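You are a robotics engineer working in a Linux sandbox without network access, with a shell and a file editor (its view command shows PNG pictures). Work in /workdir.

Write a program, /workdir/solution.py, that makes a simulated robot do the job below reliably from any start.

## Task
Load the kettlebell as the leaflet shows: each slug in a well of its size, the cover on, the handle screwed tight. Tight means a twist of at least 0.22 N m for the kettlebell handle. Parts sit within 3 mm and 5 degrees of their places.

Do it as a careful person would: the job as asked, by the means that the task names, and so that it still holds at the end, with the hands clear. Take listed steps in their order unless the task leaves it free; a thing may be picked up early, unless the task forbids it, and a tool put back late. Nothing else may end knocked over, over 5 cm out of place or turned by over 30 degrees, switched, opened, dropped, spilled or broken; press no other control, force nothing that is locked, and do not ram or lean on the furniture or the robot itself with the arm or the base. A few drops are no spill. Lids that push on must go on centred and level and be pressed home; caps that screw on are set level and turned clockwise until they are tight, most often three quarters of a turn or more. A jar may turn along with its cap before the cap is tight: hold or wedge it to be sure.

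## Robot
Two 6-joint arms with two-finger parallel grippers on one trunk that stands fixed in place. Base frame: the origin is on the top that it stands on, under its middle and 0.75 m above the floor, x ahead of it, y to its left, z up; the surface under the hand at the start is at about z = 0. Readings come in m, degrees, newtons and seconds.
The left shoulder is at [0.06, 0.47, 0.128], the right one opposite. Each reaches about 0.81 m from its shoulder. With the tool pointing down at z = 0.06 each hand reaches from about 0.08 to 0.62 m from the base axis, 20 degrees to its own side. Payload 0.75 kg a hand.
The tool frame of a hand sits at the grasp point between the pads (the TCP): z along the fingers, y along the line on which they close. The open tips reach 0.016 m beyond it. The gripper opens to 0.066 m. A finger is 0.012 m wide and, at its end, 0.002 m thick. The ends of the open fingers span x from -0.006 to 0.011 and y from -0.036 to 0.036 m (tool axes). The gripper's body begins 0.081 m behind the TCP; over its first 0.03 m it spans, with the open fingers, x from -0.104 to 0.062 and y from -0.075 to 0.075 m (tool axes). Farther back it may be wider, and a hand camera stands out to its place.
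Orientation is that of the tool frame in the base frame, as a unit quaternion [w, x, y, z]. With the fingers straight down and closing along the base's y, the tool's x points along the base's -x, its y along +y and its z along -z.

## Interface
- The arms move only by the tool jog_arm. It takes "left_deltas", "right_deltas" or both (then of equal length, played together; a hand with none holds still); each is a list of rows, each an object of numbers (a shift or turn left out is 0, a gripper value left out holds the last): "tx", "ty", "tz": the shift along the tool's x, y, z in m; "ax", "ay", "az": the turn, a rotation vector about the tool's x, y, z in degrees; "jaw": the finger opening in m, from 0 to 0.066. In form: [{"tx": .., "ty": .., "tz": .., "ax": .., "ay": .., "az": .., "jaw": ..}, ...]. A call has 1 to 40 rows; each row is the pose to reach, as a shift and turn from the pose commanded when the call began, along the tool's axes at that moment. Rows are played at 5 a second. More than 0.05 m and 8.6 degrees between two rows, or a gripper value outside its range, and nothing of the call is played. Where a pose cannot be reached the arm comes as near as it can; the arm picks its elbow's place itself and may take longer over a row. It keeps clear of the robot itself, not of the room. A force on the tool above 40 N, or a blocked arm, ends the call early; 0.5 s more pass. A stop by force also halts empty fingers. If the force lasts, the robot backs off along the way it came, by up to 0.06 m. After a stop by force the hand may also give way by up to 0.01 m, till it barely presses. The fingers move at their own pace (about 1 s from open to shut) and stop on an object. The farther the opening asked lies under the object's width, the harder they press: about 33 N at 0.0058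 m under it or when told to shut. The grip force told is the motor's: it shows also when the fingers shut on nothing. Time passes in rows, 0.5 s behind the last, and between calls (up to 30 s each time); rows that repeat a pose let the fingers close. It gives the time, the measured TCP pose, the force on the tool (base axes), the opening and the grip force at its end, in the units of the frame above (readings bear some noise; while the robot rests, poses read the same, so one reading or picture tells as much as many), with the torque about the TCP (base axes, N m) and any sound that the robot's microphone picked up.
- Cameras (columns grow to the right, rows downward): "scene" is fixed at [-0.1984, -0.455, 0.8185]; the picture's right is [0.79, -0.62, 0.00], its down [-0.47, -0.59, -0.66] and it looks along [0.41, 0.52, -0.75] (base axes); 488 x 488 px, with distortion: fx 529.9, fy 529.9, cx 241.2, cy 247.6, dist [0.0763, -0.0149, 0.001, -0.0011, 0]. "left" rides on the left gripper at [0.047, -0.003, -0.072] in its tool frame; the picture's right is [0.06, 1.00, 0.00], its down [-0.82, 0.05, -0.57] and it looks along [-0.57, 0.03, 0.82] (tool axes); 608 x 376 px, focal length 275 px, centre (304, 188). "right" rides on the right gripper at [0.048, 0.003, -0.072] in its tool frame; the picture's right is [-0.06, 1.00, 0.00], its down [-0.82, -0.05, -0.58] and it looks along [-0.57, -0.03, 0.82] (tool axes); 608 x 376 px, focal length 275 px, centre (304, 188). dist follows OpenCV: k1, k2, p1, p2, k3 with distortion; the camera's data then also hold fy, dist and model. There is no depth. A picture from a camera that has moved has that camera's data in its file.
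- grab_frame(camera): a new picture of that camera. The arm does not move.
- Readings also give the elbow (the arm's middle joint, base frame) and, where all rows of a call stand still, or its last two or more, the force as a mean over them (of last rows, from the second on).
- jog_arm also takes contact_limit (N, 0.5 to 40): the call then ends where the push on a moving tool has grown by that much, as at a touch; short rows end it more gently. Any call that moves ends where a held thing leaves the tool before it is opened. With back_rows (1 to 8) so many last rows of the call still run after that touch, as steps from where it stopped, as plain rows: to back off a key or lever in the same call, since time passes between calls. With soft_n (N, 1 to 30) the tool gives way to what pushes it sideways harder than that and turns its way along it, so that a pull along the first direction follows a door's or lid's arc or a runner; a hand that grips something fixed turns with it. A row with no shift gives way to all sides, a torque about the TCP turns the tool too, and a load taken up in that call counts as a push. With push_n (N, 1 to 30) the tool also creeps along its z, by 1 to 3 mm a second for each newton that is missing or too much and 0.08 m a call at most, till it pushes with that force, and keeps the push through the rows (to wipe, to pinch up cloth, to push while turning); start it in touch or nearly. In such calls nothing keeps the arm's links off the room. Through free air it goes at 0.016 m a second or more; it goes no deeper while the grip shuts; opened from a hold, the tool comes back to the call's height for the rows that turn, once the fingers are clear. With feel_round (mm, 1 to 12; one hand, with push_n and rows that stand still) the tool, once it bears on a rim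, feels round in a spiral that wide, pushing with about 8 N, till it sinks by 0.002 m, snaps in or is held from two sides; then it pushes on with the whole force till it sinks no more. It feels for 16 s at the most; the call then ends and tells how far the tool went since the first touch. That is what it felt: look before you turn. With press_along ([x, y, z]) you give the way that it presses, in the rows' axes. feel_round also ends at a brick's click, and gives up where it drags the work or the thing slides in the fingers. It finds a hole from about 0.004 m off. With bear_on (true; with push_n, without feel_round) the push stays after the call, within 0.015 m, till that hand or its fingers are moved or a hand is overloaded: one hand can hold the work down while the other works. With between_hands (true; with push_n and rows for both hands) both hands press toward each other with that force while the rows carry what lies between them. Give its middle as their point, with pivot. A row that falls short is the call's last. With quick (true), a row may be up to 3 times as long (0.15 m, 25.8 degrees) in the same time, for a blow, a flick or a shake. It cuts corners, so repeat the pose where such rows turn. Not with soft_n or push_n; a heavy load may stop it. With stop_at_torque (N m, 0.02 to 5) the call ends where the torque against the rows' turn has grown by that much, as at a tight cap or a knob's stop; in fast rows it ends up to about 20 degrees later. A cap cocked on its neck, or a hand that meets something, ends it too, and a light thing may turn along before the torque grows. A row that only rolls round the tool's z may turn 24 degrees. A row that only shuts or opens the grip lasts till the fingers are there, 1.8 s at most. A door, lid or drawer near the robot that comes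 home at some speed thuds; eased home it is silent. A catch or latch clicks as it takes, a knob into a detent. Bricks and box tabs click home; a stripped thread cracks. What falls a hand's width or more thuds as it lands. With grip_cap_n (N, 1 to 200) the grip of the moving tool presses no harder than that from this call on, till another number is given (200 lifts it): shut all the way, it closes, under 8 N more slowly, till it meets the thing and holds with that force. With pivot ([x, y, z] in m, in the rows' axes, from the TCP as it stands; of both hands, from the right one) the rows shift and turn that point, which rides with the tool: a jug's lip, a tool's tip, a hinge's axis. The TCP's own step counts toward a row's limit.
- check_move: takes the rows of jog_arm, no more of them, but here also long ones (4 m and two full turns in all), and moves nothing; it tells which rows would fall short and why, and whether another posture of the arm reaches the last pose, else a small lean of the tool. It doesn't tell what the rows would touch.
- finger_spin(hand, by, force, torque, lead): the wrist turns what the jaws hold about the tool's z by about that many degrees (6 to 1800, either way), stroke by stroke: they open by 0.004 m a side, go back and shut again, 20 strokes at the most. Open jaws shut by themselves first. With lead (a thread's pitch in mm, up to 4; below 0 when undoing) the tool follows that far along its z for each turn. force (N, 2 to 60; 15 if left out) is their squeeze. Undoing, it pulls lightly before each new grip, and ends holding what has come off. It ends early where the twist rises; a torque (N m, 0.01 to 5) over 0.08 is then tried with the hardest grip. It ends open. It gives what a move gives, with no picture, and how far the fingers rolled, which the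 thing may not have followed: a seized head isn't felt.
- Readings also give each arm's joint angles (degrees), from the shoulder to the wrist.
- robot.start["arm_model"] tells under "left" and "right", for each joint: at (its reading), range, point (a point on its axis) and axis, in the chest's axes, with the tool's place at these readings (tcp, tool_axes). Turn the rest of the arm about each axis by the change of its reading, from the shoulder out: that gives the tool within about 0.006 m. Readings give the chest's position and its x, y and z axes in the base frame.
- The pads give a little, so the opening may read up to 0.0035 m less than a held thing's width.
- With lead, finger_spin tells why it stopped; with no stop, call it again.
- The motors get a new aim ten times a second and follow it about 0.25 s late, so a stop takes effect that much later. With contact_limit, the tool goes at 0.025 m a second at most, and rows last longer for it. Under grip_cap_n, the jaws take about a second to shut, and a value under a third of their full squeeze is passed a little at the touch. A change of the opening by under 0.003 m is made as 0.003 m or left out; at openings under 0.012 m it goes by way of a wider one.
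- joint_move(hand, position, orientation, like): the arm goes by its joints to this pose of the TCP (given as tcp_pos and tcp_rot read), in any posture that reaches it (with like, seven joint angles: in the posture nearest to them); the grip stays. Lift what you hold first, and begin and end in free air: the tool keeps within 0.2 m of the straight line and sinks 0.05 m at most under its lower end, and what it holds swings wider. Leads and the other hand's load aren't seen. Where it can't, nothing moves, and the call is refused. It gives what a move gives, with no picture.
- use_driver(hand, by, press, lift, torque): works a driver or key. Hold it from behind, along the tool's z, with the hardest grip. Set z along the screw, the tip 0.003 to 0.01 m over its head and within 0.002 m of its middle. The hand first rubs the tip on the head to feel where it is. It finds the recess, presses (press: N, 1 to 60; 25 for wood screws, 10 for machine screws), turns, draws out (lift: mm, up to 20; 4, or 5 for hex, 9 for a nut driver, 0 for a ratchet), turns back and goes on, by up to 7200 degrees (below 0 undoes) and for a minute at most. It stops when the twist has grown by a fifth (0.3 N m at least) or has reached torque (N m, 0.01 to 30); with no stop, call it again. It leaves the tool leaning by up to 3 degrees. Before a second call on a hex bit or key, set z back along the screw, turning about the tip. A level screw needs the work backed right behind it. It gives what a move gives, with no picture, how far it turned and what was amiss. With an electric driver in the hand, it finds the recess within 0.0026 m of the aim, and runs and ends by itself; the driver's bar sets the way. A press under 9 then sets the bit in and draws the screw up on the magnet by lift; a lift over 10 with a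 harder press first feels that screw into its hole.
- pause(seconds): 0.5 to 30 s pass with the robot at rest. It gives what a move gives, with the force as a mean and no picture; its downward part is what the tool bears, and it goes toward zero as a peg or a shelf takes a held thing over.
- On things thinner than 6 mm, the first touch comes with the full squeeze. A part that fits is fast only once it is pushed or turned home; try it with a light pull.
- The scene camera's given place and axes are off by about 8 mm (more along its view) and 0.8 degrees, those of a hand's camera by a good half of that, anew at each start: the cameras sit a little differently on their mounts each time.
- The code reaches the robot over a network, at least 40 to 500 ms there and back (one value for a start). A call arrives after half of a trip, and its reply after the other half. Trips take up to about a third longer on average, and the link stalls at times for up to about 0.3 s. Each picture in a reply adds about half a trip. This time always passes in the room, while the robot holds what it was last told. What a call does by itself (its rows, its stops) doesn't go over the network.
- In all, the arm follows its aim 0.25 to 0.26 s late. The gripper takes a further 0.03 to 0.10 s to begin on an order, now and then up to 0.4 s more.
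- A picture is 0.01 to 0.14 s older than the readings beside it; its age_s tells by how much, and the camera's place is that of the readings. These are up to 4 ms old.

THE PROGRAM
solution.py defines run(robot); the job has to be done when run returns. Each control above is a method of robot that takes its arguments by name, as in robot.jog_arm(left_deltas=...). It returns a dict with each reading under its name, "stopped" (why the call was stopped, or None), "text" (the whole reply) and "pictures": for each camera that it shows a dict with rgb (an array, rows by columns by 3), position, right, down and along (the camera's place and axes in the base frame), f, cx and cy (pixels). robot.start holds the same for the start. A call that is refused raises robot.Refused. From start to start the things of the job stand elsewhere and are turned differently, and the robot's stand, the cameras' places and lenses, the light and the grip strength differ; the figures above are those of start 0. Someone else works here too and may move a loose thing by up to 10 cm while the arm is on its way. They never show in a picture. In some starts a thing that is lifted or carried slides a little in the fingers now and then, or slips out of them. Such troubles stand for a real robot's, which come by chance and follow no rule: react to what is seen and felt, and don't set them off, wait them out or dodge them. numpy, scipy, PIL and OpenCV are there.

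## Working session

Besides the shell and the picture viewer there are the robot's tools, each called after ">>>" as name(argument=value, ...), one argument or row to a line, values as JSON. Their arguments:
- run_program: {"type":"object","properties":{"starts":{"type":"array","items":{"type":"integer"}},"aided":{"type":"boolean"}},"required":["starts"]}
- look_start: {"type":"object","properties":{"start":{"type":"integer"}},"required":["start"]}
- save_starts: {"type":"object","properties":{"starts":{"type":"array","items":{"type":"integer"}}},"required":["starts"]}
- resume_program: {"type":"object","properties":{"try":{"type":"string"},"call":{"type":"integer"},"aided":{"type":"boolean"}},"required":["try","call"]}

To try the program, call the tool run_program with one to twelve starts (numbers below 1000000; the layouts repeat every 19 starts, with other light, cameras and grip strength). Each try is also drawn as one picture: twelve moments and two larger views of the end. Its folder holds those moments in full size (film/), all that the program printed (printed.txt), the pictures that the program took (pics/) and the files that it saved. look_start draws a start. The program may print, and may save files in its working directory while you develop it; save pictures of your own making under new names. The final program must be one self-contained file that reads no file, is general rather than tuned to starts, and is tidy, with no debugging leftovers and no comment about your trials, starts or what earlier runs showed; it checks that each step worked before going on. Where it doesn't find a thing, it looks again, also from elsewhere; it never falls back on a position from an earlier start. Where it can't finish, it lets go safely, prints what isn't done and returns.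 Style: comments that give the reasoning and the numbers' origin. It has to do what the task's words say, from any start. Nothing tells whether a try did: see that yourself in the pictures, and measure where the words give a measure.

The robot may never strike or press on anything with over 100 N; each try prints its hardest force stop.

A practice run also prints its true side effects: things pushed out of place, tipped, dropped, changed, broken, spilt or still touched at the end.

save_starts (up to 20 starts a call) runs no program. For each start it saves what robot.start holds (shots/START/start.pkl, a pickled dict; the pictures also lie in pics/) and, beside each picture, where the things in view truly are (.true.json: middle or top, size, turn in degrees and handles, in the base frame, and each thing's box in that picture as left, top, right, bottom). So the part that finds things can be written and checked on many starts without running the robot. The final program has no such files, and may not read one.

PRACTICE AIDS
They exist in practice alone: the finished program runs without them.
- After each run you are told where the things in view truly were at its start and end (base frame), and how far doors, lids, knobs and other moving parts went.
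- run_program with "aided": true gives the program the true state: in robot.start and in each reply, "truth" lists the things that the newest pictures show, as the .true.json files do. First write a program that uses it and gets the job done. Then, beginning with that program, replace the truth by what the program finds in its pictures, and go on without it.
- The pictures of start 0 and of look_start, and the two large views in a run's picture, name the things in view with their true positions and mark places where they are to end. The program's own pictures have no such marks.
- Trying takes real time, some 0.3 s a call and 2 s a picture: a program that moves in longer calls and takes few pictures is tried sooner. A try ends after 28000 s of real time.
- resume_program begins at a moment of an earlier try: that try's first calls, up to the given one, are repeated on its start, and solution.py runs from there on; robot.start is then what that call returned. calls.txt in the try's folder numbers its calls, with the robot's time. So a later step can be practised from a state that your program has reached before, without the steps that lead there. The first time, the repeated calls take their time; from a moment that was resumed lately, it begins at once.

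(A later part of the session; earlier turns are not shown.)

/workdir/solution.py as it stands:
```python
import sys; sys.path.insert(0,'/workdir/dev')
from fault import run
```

```bash
cd /workdir && ls && wc -l src/*.py && cat build.sh use.sh && cat dev/faults.json && cat dev/fault.py && ls runs
```

```text
__pycache__
build.sh
dev
pics
runs
shots
solution.py
src
start0
tools_sheet.py
use.sh
v
   192 src/10_geometry.py
   373 src/20_things.py
    92 src/30_arm_model.py
   197 src/40_vision.py
   135 src/50_search.py
   261 src/55_parts.py
   201 src/60_arm.py
   393 src/70_bench.py
   222 src/80_job.py
  2066 total
#!/bin/sh
# build.sh dev/sol.py : dev build (keeps "# dev" lines, adds dev/hooks.py).  build.sh : final solution.py (dev lines stripped)
cd /workdir
cat src/[0-9]*.py dev/hooks.py > dev/sol.py; python3 -m py_compile dev/sol.py
if [ -z "$1" ]; then cat src/[0-9]*.py | grep -v '# dev$' > solution.py; python3 -m py_compile solution.py; fi
#!/bin/sh
# use.sh NAME : solution.py becomes a stub that runs dev/NAME.py
cd /workdir; ./build.sh dev/sol.py; printf "import sys; sys.path.insert(0,'/workdir/dev')\nfrom $1 import run\n" > solution.py
{"59":["doubt:st","doubt:co"],"48":["back:br","doubt:ha"],"51":["back:co","stroke:ha"],"53":["back:ha","below:st"]}
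"""dev build with faults of my own making, to exercise the recovery code"""
import os,sol,json
from sol import *
plan=json.load(open('/workdir/dev/faults.json')).get(os.getcwd().split('start')[-1],[])
def due(kind,part):
    key=f'{kind}:{part.name[:2]}'
    if key in plan: plan.remove(key); log('>>','FAULT',key); return True
sits,measure,stroke,travel,put_back=Job.sits,Job.measure,Job.stroke,Job.travel,Job.put_back
def sits2(s,part,*a): return False if due('doubt',part) else sits(s,part,*a)
def measure2(s,arm,over_body=False):
    if over_body and due('back',arm.load): raise Trouble('injected')
    if over_body and due('off',arm.load): arm.line(arm.tool.shifted(0.008*unit((s.body.pose.p-arm.load.pose.p+1e-4)*[1,1,0])),0.3); plan.append('drop:'+arm.load.name[:2])
    if over_body and due('drop',arm.load): arm.stay(2,jaw=arm.opening+0.012); raise Trouble('injected drop')
    return measure(s,arm,over_body)
def stroke2(s,arm,handle,axis):
    if s.quick_strokes==3 and due('stroke',handle): raise Trouble('injected')
    return stroke(s,arm,handle,axis)
def travel2(s,arm,angles):
    if arm.load and due('lost',arm.load): arm.stay(2,jaw=arm.opening+0.012); raise Trouble('injected drop')
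    if arm.load and due('below',arm.load): plan.append('noway:'+arm.load.name[:2]); raise Trouble('injected')
    return travel(s,arm,angles)
def put_back2(s,arm):
    if due('noway',arm.load): raise Trouble('injected')
    return put_back(s,arm)
Job.sits,Job.measure,Job.stroke,Job.travel,Job.put_back=sits2,measure2,stroke2,travel2,put_back2
002_start2
003_start0
004_start17
004_start3
004_start5
005_start10
005_start13
005_start2
005_start25
006_start2
007_start2
008_start20
008_start23
008_start24
008_start26
008_start30
008_start31
008_start32
008_start33
008_start34
008_start37
009_start17
010_start16
010_start17
010_start9
011_start17
012_start17
012_start20
012_start34
013_start38
013_start41
013_start44
013_start45
014_start39
014_start42
014_start43
014_start49
014_start50
014_start52
015_start46
015_start47
017_start46
017_start48
017_start51
017_start53
017_start54
017_start55
017_start56
017_start59
```

```bash
cd /workdir && cat src/10_geometry.py src/20_things.py src/30_arm_model.py
```

```text
import collections
import contextlib
import copy
import itertools

import cv2
import numpy as np
from scipy.ndimage import gaussian_filter, map_coordinates, minimum_filter
from scipy.spatial.distance import cdist
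from scipy.spatial.transform import Rotation

MM = 0.001
DEG = np.pi / 180
X, Y, Z = np.eye(3)


class Trouble(Exception):
    """A step did not work; the text says what was seen or felt."""


# ---------------------------------------------------------------- geometry

def norm(v):
    return np.linalg.norm(v, axis=-1)


def unit(v):
    return v / (norm(v)[..., None] + 1e-12)


def scaled(amounts, vector):
    """One multiple of the vector for each of the amounts."""
    return np.multiply.outer(amounts, vector)


def combinations(*choices):
    """Flat arrays that together run through every combination of the choices."""
    return [values.ravel() for values in np.meshgrid(*choices, indexing="ij")]


def circle(count):
    return np.arange(count) * 2 * np.pi / count


def turn(vector):
    """Rotation matrices of rotation vectors (radians)."""
    return Rotation.from_rotvec(np.array(vector).reshape(-1, 3)).as_matrix().reshape(np.shape(vector) + (3,))


def turn_vector(matrix):
    return Rotation.from_matrix(np.array(matrix).reshape(-1, 3, 3)).as_rotvec().reshape(matrix.shape[:-1])


def heading(angle):
    """Level unit vectors at these angles from x."""
    return np.stack([np.cos(angle), np.sin(angle), np.zeros_like(angle)], -1)


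def frame(z, x):
    """Axes with the given z, and x as near to the given one as can be."""
    y = unit(np.cross(z, x))
    z = np.broadcast_to(unit(z), y.shape)
    return np.stack([np.cross(y, z), y, z], -1)


def swing(a, b):
    """The shortest rotation that takes direction a to direction b."""
    axis = np.cross(a, b)
    return turn(unit(axis) * np.arctan2(norm(axis), (a * b).sum(-1))[..., None])


class Pose:
    """Axes R and origin p, or an array of them. `a @ b` chains poses, `a @ points` maps points out."""

    def __init__(self, R=np.eye(3), p=np.zeros(3)):
        self.R, self.p = np.asarray(R, float), np.asarray(p, float)
        if self.R.shape[:-1] != self.p.shape:
            shape = np.broadcast_shapes(self.R.shape[:-1], self.p.shape)
            self.R, self.p = np.broadcast_to(self.R, shape + (3,)), np.broadcast_to(self.p, shape)

    def __getitem__(self, index):
        return Pose(self.R[index], self.p[index])

    def __len__(self):
        return len(self.p)

    def __matmul__(self, other):
        if isinstance(other, Pose):
            return Pose(self.R @ other.R, self @ other.p)
        if self.p.ndim == 1:
            return other @ self.R.T + self.p
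        return np.einsum("...ij,...j->...i", self.R, other) + self.p

    @property
    def axis(self):
        return self.R[..., 2]

    @property
    def tilt(self):
        return np.arccos(np.clip(self.R[..., 2, 2], -1, 1))

    def inverse(self):
        back = Pose(np.swapaxes(self.R, -1, -2))
        return Pose(back.R, back @ -self.p)

    def local(self, points):
        return (points - self.p) @ self.R

    def shifted(self, shift):
        return Pose(self.R, self.p + shift)

    def backed(self, distance):
        return self @ Pose(p=scaled(distance, -Z))

    def stepped(self, step):
        """Turned by step[:3] and shifted by step[3:], both in its own axes."""
        return self @ Pose(turn(step[..., :3]), step[..., 3:])

    def step_to(self, other):
        change = self.inverse() @ other
        return np.concatenate([turn_vector(change.R), change.p], -1)


def level(place, yaw=0.0):
    return Pose(turn(scaled(yaw, Z)), place)


def slack(turns, shifts):
    """Standard deviations of a pose, from degrees and millimetres."""
    return np.r_[np.ones(3) * turns * DEG, np.ones(3) * shifts * MM] + 1e-7


def cylinder_distance(points, radius, bottom, top):
    side = np.hypot(points[..., 0], points[..., 1]) - radius
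    end = np.maximum(bottom - points[..., 2], points[..., 2] - top)
    return np.hypot(np.maximum(side, 0), np.maximum(end, 0)) + np.minimum(np.maximum(side, end), 0)


def box_distance(points, low, high):
    beyond = np.maximum(np.asarray(low) - points, points - np.asarray(high))
    return norm(np.maximum(beyond, 0)) + np.minimum(beyond.max(-1), 0)


def path_distance(points, path):
    """Distance to a line drawn through the points of `path`."""
    run = np.diff(path, axis=0)
    offset = points[..., None, :] - path[:-1]
    share = np.clip((offset * run).sum(-1) / (run * run).sum(-1), 0, 1)
    return norm(offset - share[..., None] * run).min(-1)


def lathe_distance(points, profile):
    """Distance (never too large) to a convex turned shape; profile: (r, z), bottom up."""
    normal = unit(np.diff(profile, axis=0)[:, ::-1] * [1, -1])
    flat = np.stack([np.hypot(points[..., 0], points[..., 1]), points[..., 2]], -1)
    sides = (flat @ normal.T - (normal * profile[:-1]).sum(1)).max(-1)
    return np.maximum(sides, np.maximum(profile[0, 1] - flat[..., 1], flat[..., 1] - profile[-1, 1]))


# An outline is a list of pieces (points, normals). Each normal is that of the
# plane through the eye that grazes the shape at the point; it points outward.

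def crease(start, end, outward, eye, count):
    points = np.linspace(start, end, count)
    normals = unit(np.cross(np.subtract(end, start), points - eye))
    return points, normals * np.sign(normals @ outward)[:, None]


def rim(centre, radius, eye, count):
    radial = heading(circle(count))
    points = np.asarray(centre) + radius * radial
    normals = unit(np.cross(np.cross(Z, radial), points - eye))
    return points, normals * np.sign((normals * radial).sum(1))[:, None]


def flanks(radius, bottom, top, eye, count):
    """The two side lines of a cylinder round z."""
    spread = np.arccos(radius / max(norm(eye[:2]), radius))
    normals = np.repeat(heading(np.arctan2(eye[1], eye[0]) + np.array([-spread, spread])), count, 0)
    return radius * normals + np.tile(np.linspace(bottom, top, count), 2)[:, None] * Z, normals


def lathe_outline(profile, eye, count):
    """Where a rounded turned shape passes from facing the eye to facing away."""
    radial = heading(circle(count))[:, None]
    normal = unit(np.gradient(profile, axis=0)[:, ::-1] * [1, -1])
    points = profile[:, :1] * radial + profile[:, 1:] * Z
    normals = normal[:, :1] * radial + normal[:, 1:] * Z
    facing = (normals * (eye - points)).sum(-1)
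    i, j = np.nonzero(facing[:, :-1] * facing[:, 1:] < 0)
    share = (facing[i, j] / (facing[i, j] - facing[i, j + 1]))[:, None]
    return tuple(a[i, j] + share * (a[i, j + 1] - a[i, j]) for a in (points, normals))


# ---------------------------------------------------------------- the things
# Sizes were measured from calibrated pictures of the parts.

BOARD_TOP = 12 * MM
HANDLE_TOP = 140 * MM  # a loose handle, even a standing one, stays under this height
LOOSE_TOP = 95 * MM  # and all other loose things under this one

# How the colour changes across an edge, from a thing outward (weights on R, G, B).
ANY = np.zeros(3)
BRIGHTER = unit(np.array([1.0, 1.0, 1.0]))
TO_TEAL = unit(np.array([0.0, 1.0, 1.0]))
FROM_TEAL = unit(np.array([2.0, -1.0, -1.0]))
TO_WOOD = unit(np.array([0.6, -0.1, -1.0]))


def grips_at(point, spin, lean, roll=0.0, depth=8 * MM):
    """Tool poses that hold this point of a thing `depth` behind the fingertips.

    From straight above, the hand leans about its closing line (camera side
    down), rolls about the line across that, and spins about the thing's z.
    """
    axes = turn(scaled(spin, Z)) @ turn(scaled(roll, X)) @ turn(scaled(np.pi - lean, Y))
    return Pose(axes, point) @ Pose(p=[-2 * MM, 0, depth - 16 * MM])  # the tips' middle is at x = 2 mm


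class Thing:
    """A rigid shape: `shape` gives distances to it, `edges` its outline."""
    name = ""
    round = False
    spans = (12, 9, 7, 5, 4, 3, 2)  # pixels within which its edges are sought, round by round
    reach = 9.0  # no part lies farther than this from its origin

    def __init__(self, pose=None):
        self.pose = pose

    def at(self, pose):
        """A copy of it, to try a pose with."""
        other = copy.copy(self)
        other.pose = pose
        return other

    def distance(self, points, exact=0.0):
        """Distance to its surface; beyond `exact` only a lower bound, which is quicker."""
        local = self.pose.local(points)
        distance = norm(local) - self.reach
        near = distance < exact
        distance[near] = self.shape(local[near])
        return distance

    def play(self, turns, shifts):
        """How far a fit may move it (degrees, mm); a round thing's spin can't be seen."""
        return slack(turns * np.array([1, 1, not self.round]), shifts)

    def outline(self, view):
        """Points, normals and colour changes of its edges, in its own frame."""
        pieces = self.edges(self.pose.local(view.camera.p), view)
        return (np.vstack([piece[0] for piece, _ in pieces]),
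                np.vstack([piece[1] for piece, _ in pieces]),
                np.vstack([np.tile(tone, (len(piece[0]), 1)) for piece, tone in pieces]))


class Part(Thing):
    """A thing that goes on the body, upright, with its origin on its seat."""
    balls = None  # rows of x, y, z, radius that roughly fill it
    width = 0.0  # between the fingers
    ENTRY = 0.0  # at this height over its seat it enters its well or meets the stud
    CLEAR = 0.0  # from this height on it can be moved sideways
    PROUD = 0.0  # at this height it rests when it is let go
    TWIST = 0.0  # how far it is turned on its seat before that

    def alike(self):
        """Turns that leave it as it is, but for a spin."""
        return Pose()[None]

    def standing(self):
        """Its pose when it stands on the origin."""
        return Pose()

    def lying(self):
        """Its pose when it lies flat on the origin, the same side up as now."""
        return self.standing()


class Level(Thing):
    """Everything under a height, such as the table."""

    def __init__(self, height):
        super().__init__(Pose(p=height * Z))

    def shape(self, points):
        return points[..., 2]


class Balls(Thing):
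    """An arm as the other one meets or sees it."""

    def __init__(self, middles, radii):
        super().__init__(Pose(p=middles.mean(0)))
        self.middles, self.radii = middles - self.pose.p, radii
        self.reach = (norm(self.middles) + radii).max()

    def shape(self, points):
        return (cdist(points, self.middles) - self.radii).min(-1)


class Trunk(Thing):
    """The robot's fixed parts: a round foot with a pole that leans back, and the arms' bases."""
    POLE = np.array([[0, 0, 0.05], [-0.15, 0, 0.7]])
    BASE = np.array([0.06, 0.47, 0])

    def shape(self, points):
        return np.minimum.reduce([cylinder_distance(points, 0.048, 0, 0.07), path_distance(points, self.POLE) - 0.035]
                                 + [cylinder_distance(points - self.BASE * [1, side, 1], 0.115, 0, 0.07) for side in (1, -1)])


class Fingers(Thing):
    """Both fingers in the tool frame; seen only to find the camera's true mount."""
    # Straight silhouette edges of the +y finger, y counted from its pad:
    # the outer back, the tip, and the inner lower edge, each with its outward way.
    LINES = [(np.array([8.6, 3.1, 13.2]), np.array([17.0, 21.4, -27.7]), X, 20),
             (np.array([6.3, 0.0, 16.0]), np.array([-0.3, 0.0, 16.0]), -Y, 6),
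             (np.array([-2.8, 0.3, 12.7]), np.array([-24.3, 6.3, -46.7]), -Y, 24)]
    # Corners of one finger, its rounded root included; they bound what it hides.
    HULLS = [np.array([[8.0, 2, 16], [8, 0, 16], [-2, 0, 16], [-28, 7, -56], [-28, 36, -56],
                       [19, 25, -36], [19, 5, -36]]),
             np.array([[x, y, z] for y in (5, 34) for x, z in ((18, -32), (25, -40), (28, -52), (10, -60))])]

    def shape(self, points):
        return np.ones(points.shape[:-1])

    def edges(self, eye, view):
        return [(crease(*((point * MM + view.opening / 2 * Y) * side for point in (start, end)),
                        outward * side, eye, count), BRIGHTER)
                for side in np.array([[1, 1, 1], [1, -1, 1]])
                for start, end, outward, count in self.LINES]


class Board(Thing):
    """Origin: the middle of its top face; x across it, toward the leaflet."""
    name = "board"
    HALF = np.array([130, 260]) * MM
    PEG = np.array([70, -165, 0]) * MM  # the handle's rest

    def shape(self, points):
        return np.minimum(box_distance(points, [*-self.HALF, -BOARD_TOP], [*self.HALF, 0]),
                          cylinder_distance(points - self.PEG, 5 * MM, 0, 10 * MM))

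    def inset(self, points):
        """How far inside its edge the points lie, seen from above."""
        return (self.HALF - np.abs(self.pose.local(points)[..., :2])).min(-1)

    def ground(self, points):
        """The height of the board or the table under the points."""
        return BOARD_TOP * (self.inset(points) > 0)

    def edges(self, eye, view):
        pieces = []
        for out, along, count in ((X, Y, 40), (-X, Y, 40), (Y, X, 20), (-Y, X, 20)):
            middle, half = out * np.r_[self.HALF, 0], 0.97 * along * np.r_[self.HALF, 0]
            # Where the eye sees the board's side, the wood begins at that side's foot.
            if (eye - middle) @ out > 0:
                middle = middle - BOARD_TOP * Z
            pieces.append((crease(middle - half, middle + half, out, eye, count), TO_WOOD))
        return pieces


class Leaflet(Thing):
    """An A3 sheet on a prop. Origin: the middle of its foot; x: the way that it leans."""
    name = "leaflet"
    HALF_WIDTH = 210 * MM
    TOP = np.array([135, 0, 265]) * MM
    FACING = unit(np.cross(TOP, Y))

    def __init__(self, pose, half_width=HALF_WIDTH):
        super().__init__(pose)
        self.half = half_width * Y

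    def shape(self, points):
        return np.maximum(points @ self.FACING, box_distance(points, -self.half, self.TOP + self.half + 0.3 * X))

    def edges(self, eye, view):
        return [(crease(-self.half, self.half, -X, eye, 40), TO_WOOD)] + [
            (crease(side, side + self.TOP, side, eye, 20), TO_WOOD) for side in (self.half, -self.half)]


class Body(Thing):
    """Origin: the middle of its top face."""
    name = "body"
    reach = 0.1
    HEIGHT = 85.5 * MM  # of the top face over the table
    LIP = 55.7 * MM
    STUD_RADIUS, STUD_TOP = 4.8 * MM, 52.5 * MM
    DEPTH = 49.5 * MM  # of the wells
    SHOULDER = -5 * MM  # where the cover's rim comes to rest
    WELLS = 38 * MM * heading((18 + 72 * np.arange(5)) * DEG)
    WELL_RADII = np.array([12, 14.5, 12, 14.5, 14.5]) * MM
    PROFILE = np.array([[49.8, -73.5], [56.8, -66], [62.1, -57], [66.2, -44], [67.6, -30], [67.1, -22],
                        [66.1, -14], [63.9, -5]]) * MM

    def __init__(self, pose=None):
        super().__init__(pose)
        self.filled = []  # the seats that are taken

    def open_wells(self):
        return [(well, radius) for well, radius in zip(self.WELLS, self.WELL_RADII)
                if not any(norm(seat[:2] - well[:2]) < radius for seat in self.filled)]

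    def shape(self, points):
        return np.minimum.reduce([lathe_distance(points, self.PROFILE),
                                  cylinder_distance(points, self.LIP, -0.02, 0),
                                  cylinder_distance(points, self.STUD_RADIUS, 0, self.STUD_TOP)])

    def edges(self, eye, view):
        wells = [(rim(well, radius, eye, 24), TO_TEAL) for well, radius in self.open_wells()]
        return wells + [(rim(-0.35 * MM * Z, self.LIP, eye, 48), ANY), (lathe_outline(self.PROFILE, eye, 48), FROM_TEAL),
                        (flanks(self.STUD_RADIUS, 0.03, self.STUD_TOP - 0.002, eye, 8), ANY)]


class Slug(Part):
    """Origin: its middle; z along it."""
    round = True
    reach = 0.04
    spans = (5, 4, 3, 2)
    HALF = 34 * MM
    BEVEL = 1.2 * MM
    ENTRY = CLEAR = Body.DEPTH
    RADII = {"steel": 14 * MM, "brass": 11.5 * MM}

    def __init__(self, metal, pose=None):
        super().__init__(pose)
        self.metal, self.name, self.radius = metal, metal + " slug", self.RADII[metal]
        self.width = 2 * self.radius
        self.balls = np.array([[0, 0, z, self.radius] for z in np.linspace(-1, 1, 5) * (self.HALF - self.radius)])

    def shape(self, points):
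        return cylinder_distance(points, self.radius, -self.HALF, self.HALF)

    def edges(self, eye, view):
        pieces = [flanks(self.radius, 0.003 - self.HALF, self.HALF - 0.003, eye, 16)]
        out = heading(circle(20))
        for end in (Z, -Z):
            # Each rim of a bevel shows where the bevel or the face next to it is turned to the eye.
            for inward, lower, face in ((0, self.BEVEL, out), (self.BEVEL, 0, end)):
                points, normals = rim((self.HALF - lower) * end, self.radius - inward, eye, len(out))
                shown = np.maximum(*(((eye - points) * way).sum(1) for way in (face, out + end))) > 0
                pieces.append((points[shown], normals[shown]))
        return [(piece, ANY) for piece in pieces]

    def alike(self):
        """A slug may be put on either end."""
        return Pose(turn(scaled([0, np.pi] if self.pose.tilt > 70 * DEG else [0], X)))

    def standing(self):
        return Pose(p=self.HALF * Z)

    def lying(self):
        return Pose(swing(self.pose.R[2] * [1, 1, 0], Z), self.radius * Z)

    def fitting_grips(self):
        """By its top, which stays out of the well; leaning so that the camera sees its side."""
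        spin, lean = combinations(circle(24), np.array([0, 12, 24, 32, 40]) * DEG)
        return grips_at((self.HALF - 9 * MM) * Z, spin, lean), 2 * np.abs(lean - 24 * DEG)

    def moving_grips(self):
        """Near its middle, where its weight can't turn it."""
        spin, lean = combinations(circle(24), np.arange(-70, 91, 10) * DEG)
        return grips_at(3 * MM * Z, spin, lean, depth=6 * MM), 0.3 * np.abs(lean)


class Cover(Part):
    """Origin: the middle of its lower rim."""
    name = "cover"
    round = True
    reach = 0.07
    balls = np.c_[46 * heading(circle(12)) + 18 * Z, np.full(12, 18)] * MM
    BOSS_RADIUS, BOSS_FOOT, TOP, BORE = 19.5 * MM, 36.5 * MM, 45.3 * MM, 5.3 * MM
    width = 2 * BOSS_RADIUS
    ENTRY, CLEAR = 28 * MM, Body.STUD_TOP - Body.SHOULDER
    PROFILE = np.array([[63.7, 0], [63.5, 6], [63.1, 14], [61.5, 22], [57.2, 28.7], [49.5, 33],
                        [40, 35.2], [20, 36.5]]) * MM

    def shape(self, points):
        return np.minimum(lathe_distance(points, self.PROFILE),
                          cylinder_distance(points, self.BOSS_RADIUS, 0, self.TOP))

    def edges(self, eye, view):
        pieces = [(lathe_outline(self.PROFILE, eye, 48), FROM_TEAL), (rim(self.TOP * Z, self.BOSS_RADIUS, eye, 24), ANY)]
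        # Once seated, it meets the body in a seam that hardly shows, and the stud fills its bore.
        if abs(self.pose.p[2] - Body.HEIGHT - Body.SHOULDER) > 3 * MM:
            pieces += [(rim(0 * Z, self.PROFILE[0, 0], eye, 48), FROM_TEAL), (rim(self.TOP * Z, self.BORE, eye, 12), TO_TEAL)]
        return pieces

    def fitting_grips(self):
        """By the boss, the only part that fits between the fingers; the tips reach its foot."""
        spin, lean = combinations(circle(24), np.array([-8, 0, 8, 16, 24]) * DEG)
        return grips_at((self.BOSS_FOOT + 4 * MM) * Z, spin, lean, depth=4 * MM), 3 * np.abs(lean)

    moving_grips = fitting_grips


class Handle(Part):
    """Origin: the middle of the hub's underside; z toward the bar, x along the bar."""
    name = "handle"
    reach = 0.15
    TUBE, HUB_RADIUS, HUB_TOP, BORE = 11.55 * MM, 20.4 * MM, 27 * MM, 5.3 * MM
    BAR = 108 * MM  # height of the bar's middle line
    # The tube's middle line (x, z), from the hub round to the middle of the bar.
    HALF_LOOP = np.array([[19.7, 15.3], [33, 22.3], [45.1, 28.3], [59.1, 41.6], [63, 62.8], [65.5, 80],
                          [62, 94], [52, 104.8], [30, 108.3], [0, 108]]) * MM
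    LOOP = np.insert(np.vstack([HALF_LOOP, (HALF_LOOP * [-1, 1])[-2::-1]]), 1, 0, axis=1)
    width = 2 * TUBE
    ENTRY = CLEAR = Cover.CLEAR - Cover.TOP
    PROUD = 6 * MM  # the length of its thread: four turns
    TWIST = 45 * DEG  # enough for the thread to catch
    balls = np.c_[LOOP, np.full(len(LOOP), TUBE)]

    def shape(self, points):
        return np.minimum(path_distance(points, self.LOOP) - self.TUBE,
                          cylinder_distance(points, self.HUB_RADIUS, 0, self.HUB_TOP))

    def edges(self, eye, view):
        loop = self.LOOP
        middles = np.vstack([loop[:-1] + share * np.diff(loop, axis=0) for share in (0.25, 0.75)])
        along = np.tile(unit(np.diff(loop, axis=0)), (2, 1))
        toward = eye - middles
        toward -= along * (toward * along).sum(1)[:, None]
        sine = self.TUBE / np.maximum(norm(toward), self.TUBE)[:, None]
        aside = np.cross(along, unit(toward)) * np.sqrt(1 - sine ** 2)
        normals = np.vstack([sine * unit(toward) + aside, sine * unit(toward) - aside])
        pieces = [(np.tile(middles, (2, 1)) + self.TUBE * normals, normals),
                  flanks(self.HUB_RADIUS, 0.003, self.HUB_TOP - 0.003, eye, 5),
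                  rim(0 * Z, self.HUB_RADIUS, eye, 24), rim(self.HUB_TOP * Z, self.HUB_RADIUS, eye, 24)]
        return [(piece, BRIGHTER) for piece in pieces]

    def lying(self):
        """On the bar and the hub's upper rim."""
        slope = (self.HUB_RADIUS - self.TUBE) / (self.BAR - self.HUB_TOP)
        axes = turn(np.copysign(np.pi / 2 + slope, self.pose.R[2, 1]) * X)
        return Pose(axes, (self.TUBE + slope * self.BAR / 2) * Z).backed(self.BAR / 2)

    def fitting_grips(self):
        """By the middle of the bar, over the hub."""
        spin, lean, roll = combinations([0, np.pi], np.arange(-24, 25, 6) * DEG, np.arange(-30, 31, 6) * DEG)
        return grips_at(self.BAR * Z, spin, lean, roll, depth=14 * MM), 2 * np.hypot(lean, roll)

    def moving_grips(self):
        """By the middle of the bar or of a side post, so that the pads' line passes its centre of mass."""
        side, spin, lean, roll = combinations([0, 1, -1], [0, np.pi], np.arange(-45, 46, 15) * DEG,
                                              np.arange(-128, 129, 8) * DEG)
        # Frames on the tube, x along it and z out of the loop.
        points = np.array([[0, 0, self.BAR], [62 * MM, 0, 57 * MM], [-62 * MM, 0, 57 * MM]])
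        holds = Pose(turn(scaled(side * 100 * DEG, Y)), points[side])
        costs = np.abs(lean) + np.where(side, 2.5 + 2 * np.abs(np.abs(roll) - 90 * DEG), np.abs(roll))
        return holds @ grips_at(0 * Z, spin, lean, roll, depth=9 * MM), costs


class Assembly(Thing):
    """The body together with the parts that are on it (part -> pose on the body)."""
    name = "whole"  # dev
    reach = 0.2

    def __init__(self, body, fitted):
        super().__init__(body.pose)
        self.parts = {body: Pose(), **fitted}

    def shape(self, points):
        return np.min([part.shape(place.local(points)) for part, place in self.parts.items()], axis=0)

    def edges(self, eye, view):
        return [((place @ points, normals @ place.R.T), tone) for part, place in self.parts.items()
                for (points, normals), tone in part.edges(place.local(eye), view)]


# ---------------------------------------------------------------- the arms' geometry

def about(axis, angles):
    """Rotation matrices about y (1) or z (2), for any array of angles."""
    c, s, o = np.cos(angles), np.sin(angles), np.zeros_like(angles)
    rows = [c, o, s, o, o + 1, o, -s, o, c] if axis == 1 else [c, -s, o, s, c, o, o, o, o + 1]
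    return np.stack(rows, -1).reshape(np.shape(angles) + (3, 3))


class Linkage:
    """One arm's links, and how its true tool pose differs from the one that is read."""

    # Joint limits (radians) with room for the soft joints' lag. The elbow stays
    # bent and the wrist stays off its singular, straight pose.
    LOW = np.array([-150, -90, 35, -160, 20, -168]) * DEG
    HIGH = np.array([150, 64, 160, 160, 120, 168]) * DEG
    # What calibration finds, by the spread that each part has: joint zeros,
    # give under gravity (per N m, joints 2 to 5), the foot's pose, the hand's pose.
    SPREAD = np.r_[np.array([1, 0.7, 0.7, 4, 2, 3]) * DEG, np.array([0.3, 0.3, 0.5, 0.5]) * DEG,
                   slack(0.3, 5), slack(0.2, 0.5)]

    def __init__(self, model, chest):
        points = np.array(model["point"]) + chest
        self.shoulder = points[1]
        self.upper = norm(points[3] - points[1])
        self.fore = norm(points[5] - points[3])
        self.hand = norm(model["tcp"] + chest - points[5])
        self.sense = np.sign(model["axis"][0][2])  # the two arms count their rolls oppositely
        upper = points[3] - points[1]
        azimuth = self.sense * model["at"][0] * DEG
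        self.crook = np.arctan2(upper @ heading(azimuth), upper[2]) - model["at"][1] * DEG
        self.error = np.zeros(len(self.SPREAD))

    def frames(self, q):
        """Tool axes, then elbow, wrist and TCP, for joint angles q (..., 6)."""
        waist = about(2, self.sense * q[..., 0])
        fore = waist @ about(1, q[..., 1] + q[..., 2])
        R = fore @ about(2, self.sense * q[..., 3]) @ about(1, q[..., 4]) @ about(2, self.sense * q[..., 5])
        elbow = self.shoulder + self.upper * (waist @ about(1, q[..., 1] + self.crook))[..., 2]
        wrist = elbow + self.fore * fore[..., 2]
        return R, elbow, wrist, wrist + self.hand * R[..., 2]

    def forward(self, q):
        R, _, _, tcp = self.frames(q)
        return Pose(R, tcp)

    def angles(self, pose):
        """Joint angles (elbow up) for tool poses, limits unchecked."""
        wrist = pose.p - self.hand * pose.axis - self.shoulder
        azimuth = np.arctan2(wrist[..., 1], wrist[..., 0])
        cosine = (norm(wrist) ** 2 - self.upper ** 2 - self.fore ** 2) / (2 * self.upper * self.fore)
        bend = np.arccos(np.clip(cosine, -1, 1))
        lean = (np.arctan2(norm(wrist[..., :2]), wrist[..., 2])
                - np.arctan2(self.fore * np.sin(bend), self.upper + self.fore * np.cos(bend)))
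        M = np.swapaxes(about(2, azimuth) @ about(1, lean + bend), -1, -2) @ pose.R
        return np.stack([self.sense * azimuth, lean - self.crook, bend + self.crook,
                         self.sense * np.arctan2(M[..., 1, 2], M[..., 0, 2]),
                         np.arccos(np.clip(M[..., 2, 2], -1, 1)),
                         self.sense * np.arctan2(M[..., 2, 1], -M[..., 2, 0])], -1)

    def room(self, q):
        """The least angle left to any joint limit; negative outside them."""
        return np.minimum(q - self.LOW, self.HIGH - q).min(-1)

    def torques(self, q):
        """What the arm's own weight puts on joints 2 to 5 (N m)."""
        R, elbow, wrist, _ = self.frames(q)
        # Weights (N) of the upper arm, the forearm and the hand, at their middles.
        loads = [(8, (self.shoulder + elbow) / 2), (7, (elbow + wrist) / 2), (7, wrist + 0.08 * R[..., 2])]
        across = heading(self.sense * q[..., 0] + np.pi / 2)
        roll = self.sense * unit(wrist - elbow)
        pitch = Pose(turn(roll * q[..., 3:4])) @ across
        return np.stack([sum(weight * np.cross(middle - joint, axis)[..., 2] for weight, middle in loads[first:])
                         for axis, joint, first in ((across, self.shoulder, 0), (across, elbow, 1),
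                                                    (roll, wrist, 2), (pitch, wrist, 2))], -1)

    def true_pose(self, q, error=None):
        """Where the tool really is when the motors read q."""
        error = self.error if error is None else error
        true = q + error[..., :6]
        true[..., 1:5] += error[..., 6:10] * self.torques(q)
        foot = Pose(p=self.shoulder)
        return foot.stepped(error[..., 10:16]) @ foot.inverse() @ self.forward(true).stepped(error[..., 16:])

    def angles_for(self, pose):
        """The readings at which the tool really has this pose."""
        q = self.angles(pose)
        for _ in range(5):
            q = self.angles(self.forward(q) @ self.true_pose(q).inverse() @ pose)
        return q
```

```bash
cd /workdir && cat src/40_vision.py src/50_search.py
```

```text
# ---------------------------------------------------------------- pictures and edge fitting

def camera_pose(picture):
    u, _, v = np.linalg.svd(np.column_stack([picture["right"], picture["down"], picture["along"]]))
    return Pose(u @ v, picture["position"])


class View:
    """A hand camera's picture with the arm's state when it was taken."""

    def __init__(self, arm, picture, opening):
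        self.arm, self.opening = arm, opening
        self.rgb = cv2.GaussianBlur(picture["rgb"].astype(np.float32), (0, 0), 0.6)
        self.focal, self.centre = picture["f"], np.array([picture["cx"], picture["cy"]])
        self.size = np.array(self.rgb.shape[1::-1])
        # The camera's pose is given with more digits than the TCP's.
        self.q = arm.links.angles(camera_pose(picture) @ arm.given_mount.inverse())
        self.wobble = np.zeros(6)  # the tool's departure from the arm's model in this picture
        self.hidden = np.zeros(self.rgb.shape[:2], bool)
        self.place()

    def place(self):
        self.tool = self.arm.links.true_pose(self.q).stepped(self.wobble)
        self.camera = self.tool @ self.arm.mount

    def mask_fingers(self):
        mask = np.zeros(self.rgb.shape[:2], np.uint8)
        for hull, side in itertools.product(Fingers.HULLS, (1, -1)):
            pixels, _ = self.project(self.tool @ ((hull * MM + self.opening / 2 * Y) * [1, side, 1]))
            cv2.fillConvexPoly(mask, cv2.convexHull(np.round(pixels).astype(np.int32)), 1)
        self.hidden = cv2.dilate(mask, np.ones((7, 7), np.uint8)) > 0

    def project(self, points):
        local = self.camera.local(points)
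        depth = np.maximum(local[..., 2], 1e-3)
        return self.focal * local[..., :2] / depth[..., None] + self.centre, depth

    def cells(self, pixels):
        """Row and column indices of the pixels, kept inside the picture."""
        return (np.clip(pixels[..., 1], 0, self.size[1] - 1).astype(np.intp),
                np.clip(pixels[..., 0], 0, self.size[0] - 1).astype(np.intp))

    def shows(self, pixels):
        inside = ((pixels > 3) & (pixels < self.size - 3)).all(-1)
        return inside & ~self.hidden[self.cells(pixels)]

    def sample(self, pixels):
        """Colours at an array (a, b, 2) of pixels; a pixel's middle lies at +0.5."""
        return cv2.remap(self.rgb, (pixels - 0.5).astype(np.float32), None, cv2.INTER_CUBIC,
                         borderMode=cv2.BORDER_REPLICATE)


def in_sight(eye, points, solids):
    """Whether the sight lines from the points to the eye pass all the solids."""
    steps = np.cumsum(np.linspace(2, 13, 20)) * MM
    toward = eye - points
    line = points[:, None] + np.minimum(steps, norm(toward)[:, None])[..., None] * unit(toward)[:, None]
    free = np.ones(len(points), bool)
    for solid in solids:
        free[free] = solid.distance(line[free]).min(1) > -0.5 * MM
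    return free


class Edges:
    """A thing's visible outline in one view, matched to the edges that the picture has."""

    FAINTEST = 2.5  # grey levels per pixel; the cameras' grain stays under this

    def __init__(self, thing, view, solids, span):
        self.thing, self.view = thing, view
        local, normals, tones = thing.outline(view)
        points = thing.pose @ local
        pixels, _ = view.project(points)
        keep = view.shows(pixels)
        keep[keep] = in_sight(view.camera.p, points[keep], {thing, *solids})
        self.local, self.normals = local[keep], normals[keep] @ thing.pose.R.T
        across = self.normals @ view.camera.R[:, :2]
        self.across, self.gain = unit(across), view.focal / (norm(across) + 1e-9)
        self.found, self.strength = self.search(pixels[keep], tones[keep], span)

    def search(self, pixels, tones, span):
        """The best edge within `span` pixels across the outline, to a fraction of a pixel."""
        if not len(pixels):
            return pixels, np.zeros(0)
        offsets = np.arange(-span - 1, span + 1.01, 0.5)
        line = pixels[:, None] + offsets[:, None] * self.across[:, None]
        along = self.across[:, None, ::-1] * [1, -1]
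        before, middle, after = (self.view.sample(line + k * along) for k in (-1.2, 0, 1.2))
        colours = (before + middle + after) / 3
        change = colours[:, 2:] - colours[:, :-2]
        slope = np.where(tones.any(1)[:, None], (change * tones[:, None]).sum(-1), norm(change))
        inner = slope[:, 1:-1]
        peaks = (inner >= slope[:, 2:]) & (inner > slope[:, :-2]) & self.view.shows(line[:, 2:-2])
        # An edge that runs more than about 20 degrees askew belongs to something else.
        askew = np.abs(((after - before)[:, 1:-1] * unit(change)).sum(-1)) / 2.4 > 0.36 * norm(change)
        peaks &= ~askew[:, 1:-1]
        # Of several edges the nearer one counts for more.
        merit = np.where(peaks, inner * np.exp(-(offsets[2:-2] / span) ** 2), 0)
        best, rows = merit.argmax(1), np.arange(len(pixels))
        a, b, c = (slope[rows, best + k] for k in range(3))
        offset = offsets[best + 2] + 0.25 * np.clip((a - c) / np.minimum(a - 2 * b + c, -1e-6), -1, 1)
        return pixels + offset[:, None] * self.across, np.where(merit.max(1) > 0, b, 0)

    def misses(self):
        """Pixels from the found edges to the outline, and their change per metre of a point's shift."""
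        pixels, depth = self.view.project(self.thing.pose @ self.local)
        return ((pixels - self.found) * self.across).sum(1), self.normals * (self.gain / depth)[:, None]

    def matched(self, within=1.0):
        return (np.abs(self.misses()[0]) < within) & (self.strength > self.FAINTEST)


def fit(free, views, spans, fixed=(), solids=(), wobble=None, calibrate=False):
    """Move things until their outlines lie on the pictures' edges.

    free: {thing: how far its pose may stray (see `slack`)}. The outlines of
    `fixed` things count too, while `solids` only hide. With `wobble` each view
    may depart that far from its arm's model; with `calibrate` the models are
    fitted as well. `spans` are the search widths, coarse to fine. Returns the
    last round's Edges.
    """
    spreads = dict(free)
    if wobble is not None:
        spreads.update({view: wobble for view in views})
    if calibrate:
        spreads.update({view.arm.links: Linkage.SPREAD for view in views})
    ends = np.cumsum([len(spread) for spread in spreads.values()])
    columns = {key: slice(end - len(spreads[key]), end) for key, end in zip(spreads, ends)}
    scale = np.concatenate(list(spreads.values()))
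    origins = {thing: thing.pose for thing in free}
    state = np.concatenate([np.zeros(6) if key in free else key.wobble if key in views else key.error
                            for key in spreads])
    everything = {*free, *fixed, *solids}

    def rates(pose, points, pull):
        return np.hstack([np.cross(points - pose.p, pull) @ pose.R, pull @ pose.R])

    def model_rates(view):
        links = view.arm.links
        nudged = links.true_pose(view.q, links.error + 1e-5 * np.eye(len(links.error)))
        return links.true_pose(view.q).step_to(nudged).T / 1e-5

    chains = {view: model_rates(view) for view in views} if calibrate else {}
    for span in spans:
        found = [Edges(thing, view, everything, span) for view in views for thing in (*free, *fixed)]
        noise = max(0.4, span / 4)
        for _ in range(3):
            matrix, vector = np.diag(scale ** -2.0), state / scale ** 2
            for edges in found:
                thing, view = edges.thing, edges.view
                miss, pull = edges.misses()
                points = thing.pose @ edges.local
                rows = np.zeros((len(miss), len(state)))
                if thing in free:
                    rows[:, columns[thing]] = rates(thing.pose, points, pull)
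                if view in columns:
                    rows[:, columns[view]] = -rates(view.tool, points, pull)
                if calibrate:
                    rows[:, columns[view.arm.links]] = -rates(view.tool, points, pull) @ chains[view]
                # Faint edges count less, and far-off ones (clutter) hardly at all.
                weight = np.clip(edges.strength / Edges.FAINTEST - 0.7, 0, 3) / 3
                weight = weight / (noise ** 2 + miss ** 2) / (1 + (miss / (3 * noise)) ** 2)
                matrix += rows.T @ (rows * weight[:, None])
                vector += rows.T @ (miss * weight)
            state = state - scale * np.linalg.solve(matrix * np.outer(scale, scale), vector * scale)
            for key, part in columns.items():
                if key in free:
                    key.pose = origins[key].stepped(state[part])
                elif key in views:
                    key.wobble = state[part]
                else:
                    key.error = state[part]
            if wobble is not None:
                for view in views:
                    view.place()
    return found


def merit(found, thing=None):
    """The share of the outline that lies on edges, marked down where only a few points of it show."""
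    hits = np.concatenate([[]] + [edges.matched() for edges in found if thing in (None, edges.thing)])
    return hits.sum() / (len(hits) + 6)


def best_fit(thing, guesses, play, views, spans, solids=(), enough=1.0):
    """Fit the thing from one guessed pose after another; returns the best merit and its pose."""
    most, best = -1.0, None
    for guess in guesses:
        trial = thing.at(guess)
        share = merit(fit({trial: play}, views, spans, solids=solids))
        if share > most:
            most, best = share, trial.pose
        if most > enough:
            break
    return most, best


# ---------------------------------------------------------------- finding things

# Things are looked for in front of the trunk, as far as the hands reach.
AREA = np.array([[-0.06, -0.54], [0.62, 0.54]])


def plan_view(view, height, cell):
    """The picture redrawn on the level plane at this height: colours, validity, places."""
    xs, ys = (np.arange(low, high, cell) for low, high in AREA.T)
    places = np.stack(np.broadcast_arrays(xs[:, None], ys, height), -1)
    pixels, _ = view.project(places)
    return view.sample(pixels), view.shows(pixels), places


def tealness(rgb):
    return (rgb[..., 1] + rgb[..., 2]) / 2 - rgb[..., 0]


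def correlate(image, kernel):
    return cv2.filter2D(image.astype(np.float32), -1, kernel.astype(np.float32), borderType=cv2.BORDER_CONSTANT)


def kernel_places(radius, cell):
    steps = np.arange(-int(radius / cell), int(radius / cell) + 1) * cell
    return np.stack(np.broadcast_arrays(steps[:, None], steps, 0.0), -1)


def spot_body(view):
    """Score and pose of the best teal disc with five holes; its turn is known to a fifth."""
    cell = 2 * MM
    rgb, valid, places = plan_view(view, Body.HEIGHT, cell)
    teal = np.clip(tealness(rgb), 0, None) * valid
    teal = np.minimum(teal / max(np.percentile(teal, 99.7), 30), 1)
    spots = kernel_places(Body.LIP, cell)
    best = (-np.inf, None)
    for yaw in np.arange(0, 72, 6) * DEG:
        to_well = norm(spots[..., None, :] - level(0 * Z, yaw) @ Body.WELLS).min(-1)
        holes, face = to_well < 10 * MM, (to_well > 16 * MM) & (norm(spots) < Body.LIP)
        # Hidden parts count against it, so that half a shape can't pass for the whole.
        score = correlate(teal, face / face.sum()) - correlate(np.where(valid, teal, 0.5), holes / holes.sum())
        if score.max() > best[0]:
            best = (score.max(), level(places.reshape(-1, 3)[score.argmax()], yaw))
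    return best


def sort_wells(body, views):
    """Turn the body by fifths until its large and small wells lie as in the pictures."""
    def contrast(pose):
        body.pose = pose
        found = [Edges(body, view, (), 1.5) for view in views]
        return sum(e.strength[e.matched()].sum() for e in found)

    body.pose = max([body.pose.stepped(np.r_[k * 72 * DEG * Z, 0, 0, 0]) for k in range(5)], key=contrast)


def spot_board(views):
    """The pose at which the board's outline best parts grey from wood."""
    cell = 4 * MM
    total, count = 0, 0
    for view in views:
        rgb, valid, places = plan_view(view, BOARD_TOP / 2, cell)
        warmth = (rgb[..., 0] - rgb[..., 2]) / (rgb[..., 0] + rgb[..., 2] + 20)
        valid &= (tealness(rgb) < 25) & (rgb.max(-1) > 70)
        total, count = total + np.clip(warmth, -0.1, 0.35) * valid, count + valid
    seen = count > 0
    warmth = total / np.maximum(count, 1)
    warmth = (warmth - warmth[seen].mean()) * seen
    spots = kernel_places(0.32, cell)
    best = (-np.inf, None)
    for yaw in np.arange(-30, 31, 2) * DEG:
        beyond = (np.abs(level(0 * Z, yaw).local(spots)[..., :2]) - Board.HALF).max(-1)
        score = correlate(warmth, np.sign(beyond) * (np.abs(beyond) < 0.02) - 0.2 * (beyond < 0))
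        if score.max() > best[0]:
            best = (score.max(), level(places.reshape(-1, 3)[score.argmax()] + BOARD_TOP / 2 * Z, yaw))
    return best[1]


def find_mount(arm, views):
    """Set the camera's true mount from where the fingers appear in it."""
    shown = []
    for opening in {round(view.opening, 2) for view in views}:
        group = [view for view in views if round(view.opening, 2) == opening]
        # The fingers are the one dark thing that stays put from picture to picture.
        steady = copy.copy(group[0])
        steady.rgb = np.minimum(np.percentile([v.rgb for v in group], 70, axis=0), 150).astype(np.float32)
        steady.camera, steady.hidden = arm.given_mount, np.zeros_like(steady.hidden)
        shown.append(steady)
    fingers = Fingers(Pose())
    fit({fingers: slack(1, 8)}, shown, (40, 25, 15, 8, 4, 2, 2))
    arm.mount = fingers.pose.inverse() @ arm.given_mount
    for view in views:
        view.place()
        view.mask_fingers()


def anchor(view, body):
    """If the view shows the body plainly, give it the wobble that puts the body in its place."""
    spotted = spot_body(view)[1]
    fifths = np.round(spotted.step_to(body.pose)[2] / (72 * DEG))
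    spotted = spotted @ level(0 * Z, fifths * 72 * DEG)
    guesses = [*spotted.shifted(scaled([-0.08, 0, 0.08], spotted.p - view.camera.p)),
               body.pose, *body.pose.shifted(12 * MM * heading(circle(6)))]
    share, pose = best_fit(body, guesses, slack(5, 20), [view], (10, 7, 5, 4, 3, 2, 2, 2), enough=0.7)
    # Uncalibrated, a hand's camera misplaces things by some degrees and centimetres.
    if share < 0.5 or (np.abs(body.pose.step_to(pose)) > slack(16, 70)).any():
        return False
    view.wobble = view.tool.step_to(body.pose @ pose.inverse() @ view.tool)
    view.place()
    return True


def calibrate(views):
    """Fit the arms' models to the body's wells and the board's edges; returns those two."""
    score, pose = max(map(spot_body, views), key=lambda sighting: sighting[0])
    body, anchors, flat = Body(pose), [], slack([0, 0, 10], [30, 30, 0])
    # Each round brings the models nearer, so that the body is recognised in more views.
    for _ in range(3):
        anchors += [view for view in views if view not in anchors and anchor(view, body)]
        log("anchors", score, "".join(".#"[view in anchors] for view in views))  # dev
        if not anchors:
            raise Trouble("the kettlebell's body was not seen")
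        sort_wells(body, anchors)
        fit({}, anchors, (4, 2), fixed=[body], wobble=slack(5, 30))
        fit({body: flat}, anchors, (3, 2, 2), wobble=slack(0.15, 0.4), calibrate=True)
        for view in views:
            view.place()
    board = Board(spot_board(anchors))
    fit({board: flat}, views, (10, 6), solids=[body])
    found = fit({body: flat, board: flat}, views, (8, 5, 3, 2, 2), wobble=slack(0.1, 0.3), calibrate=True)
    log("calibrated", [merit([edges for edges in found if edges.view is view]) for view in views])  # dev
    if sum(merit([edges for edges in found if edges.view is view]) < 0.35 for view in views) > 2:
        raise Trouble("the hands' pictures don't agree with each other")
    return body, board
```

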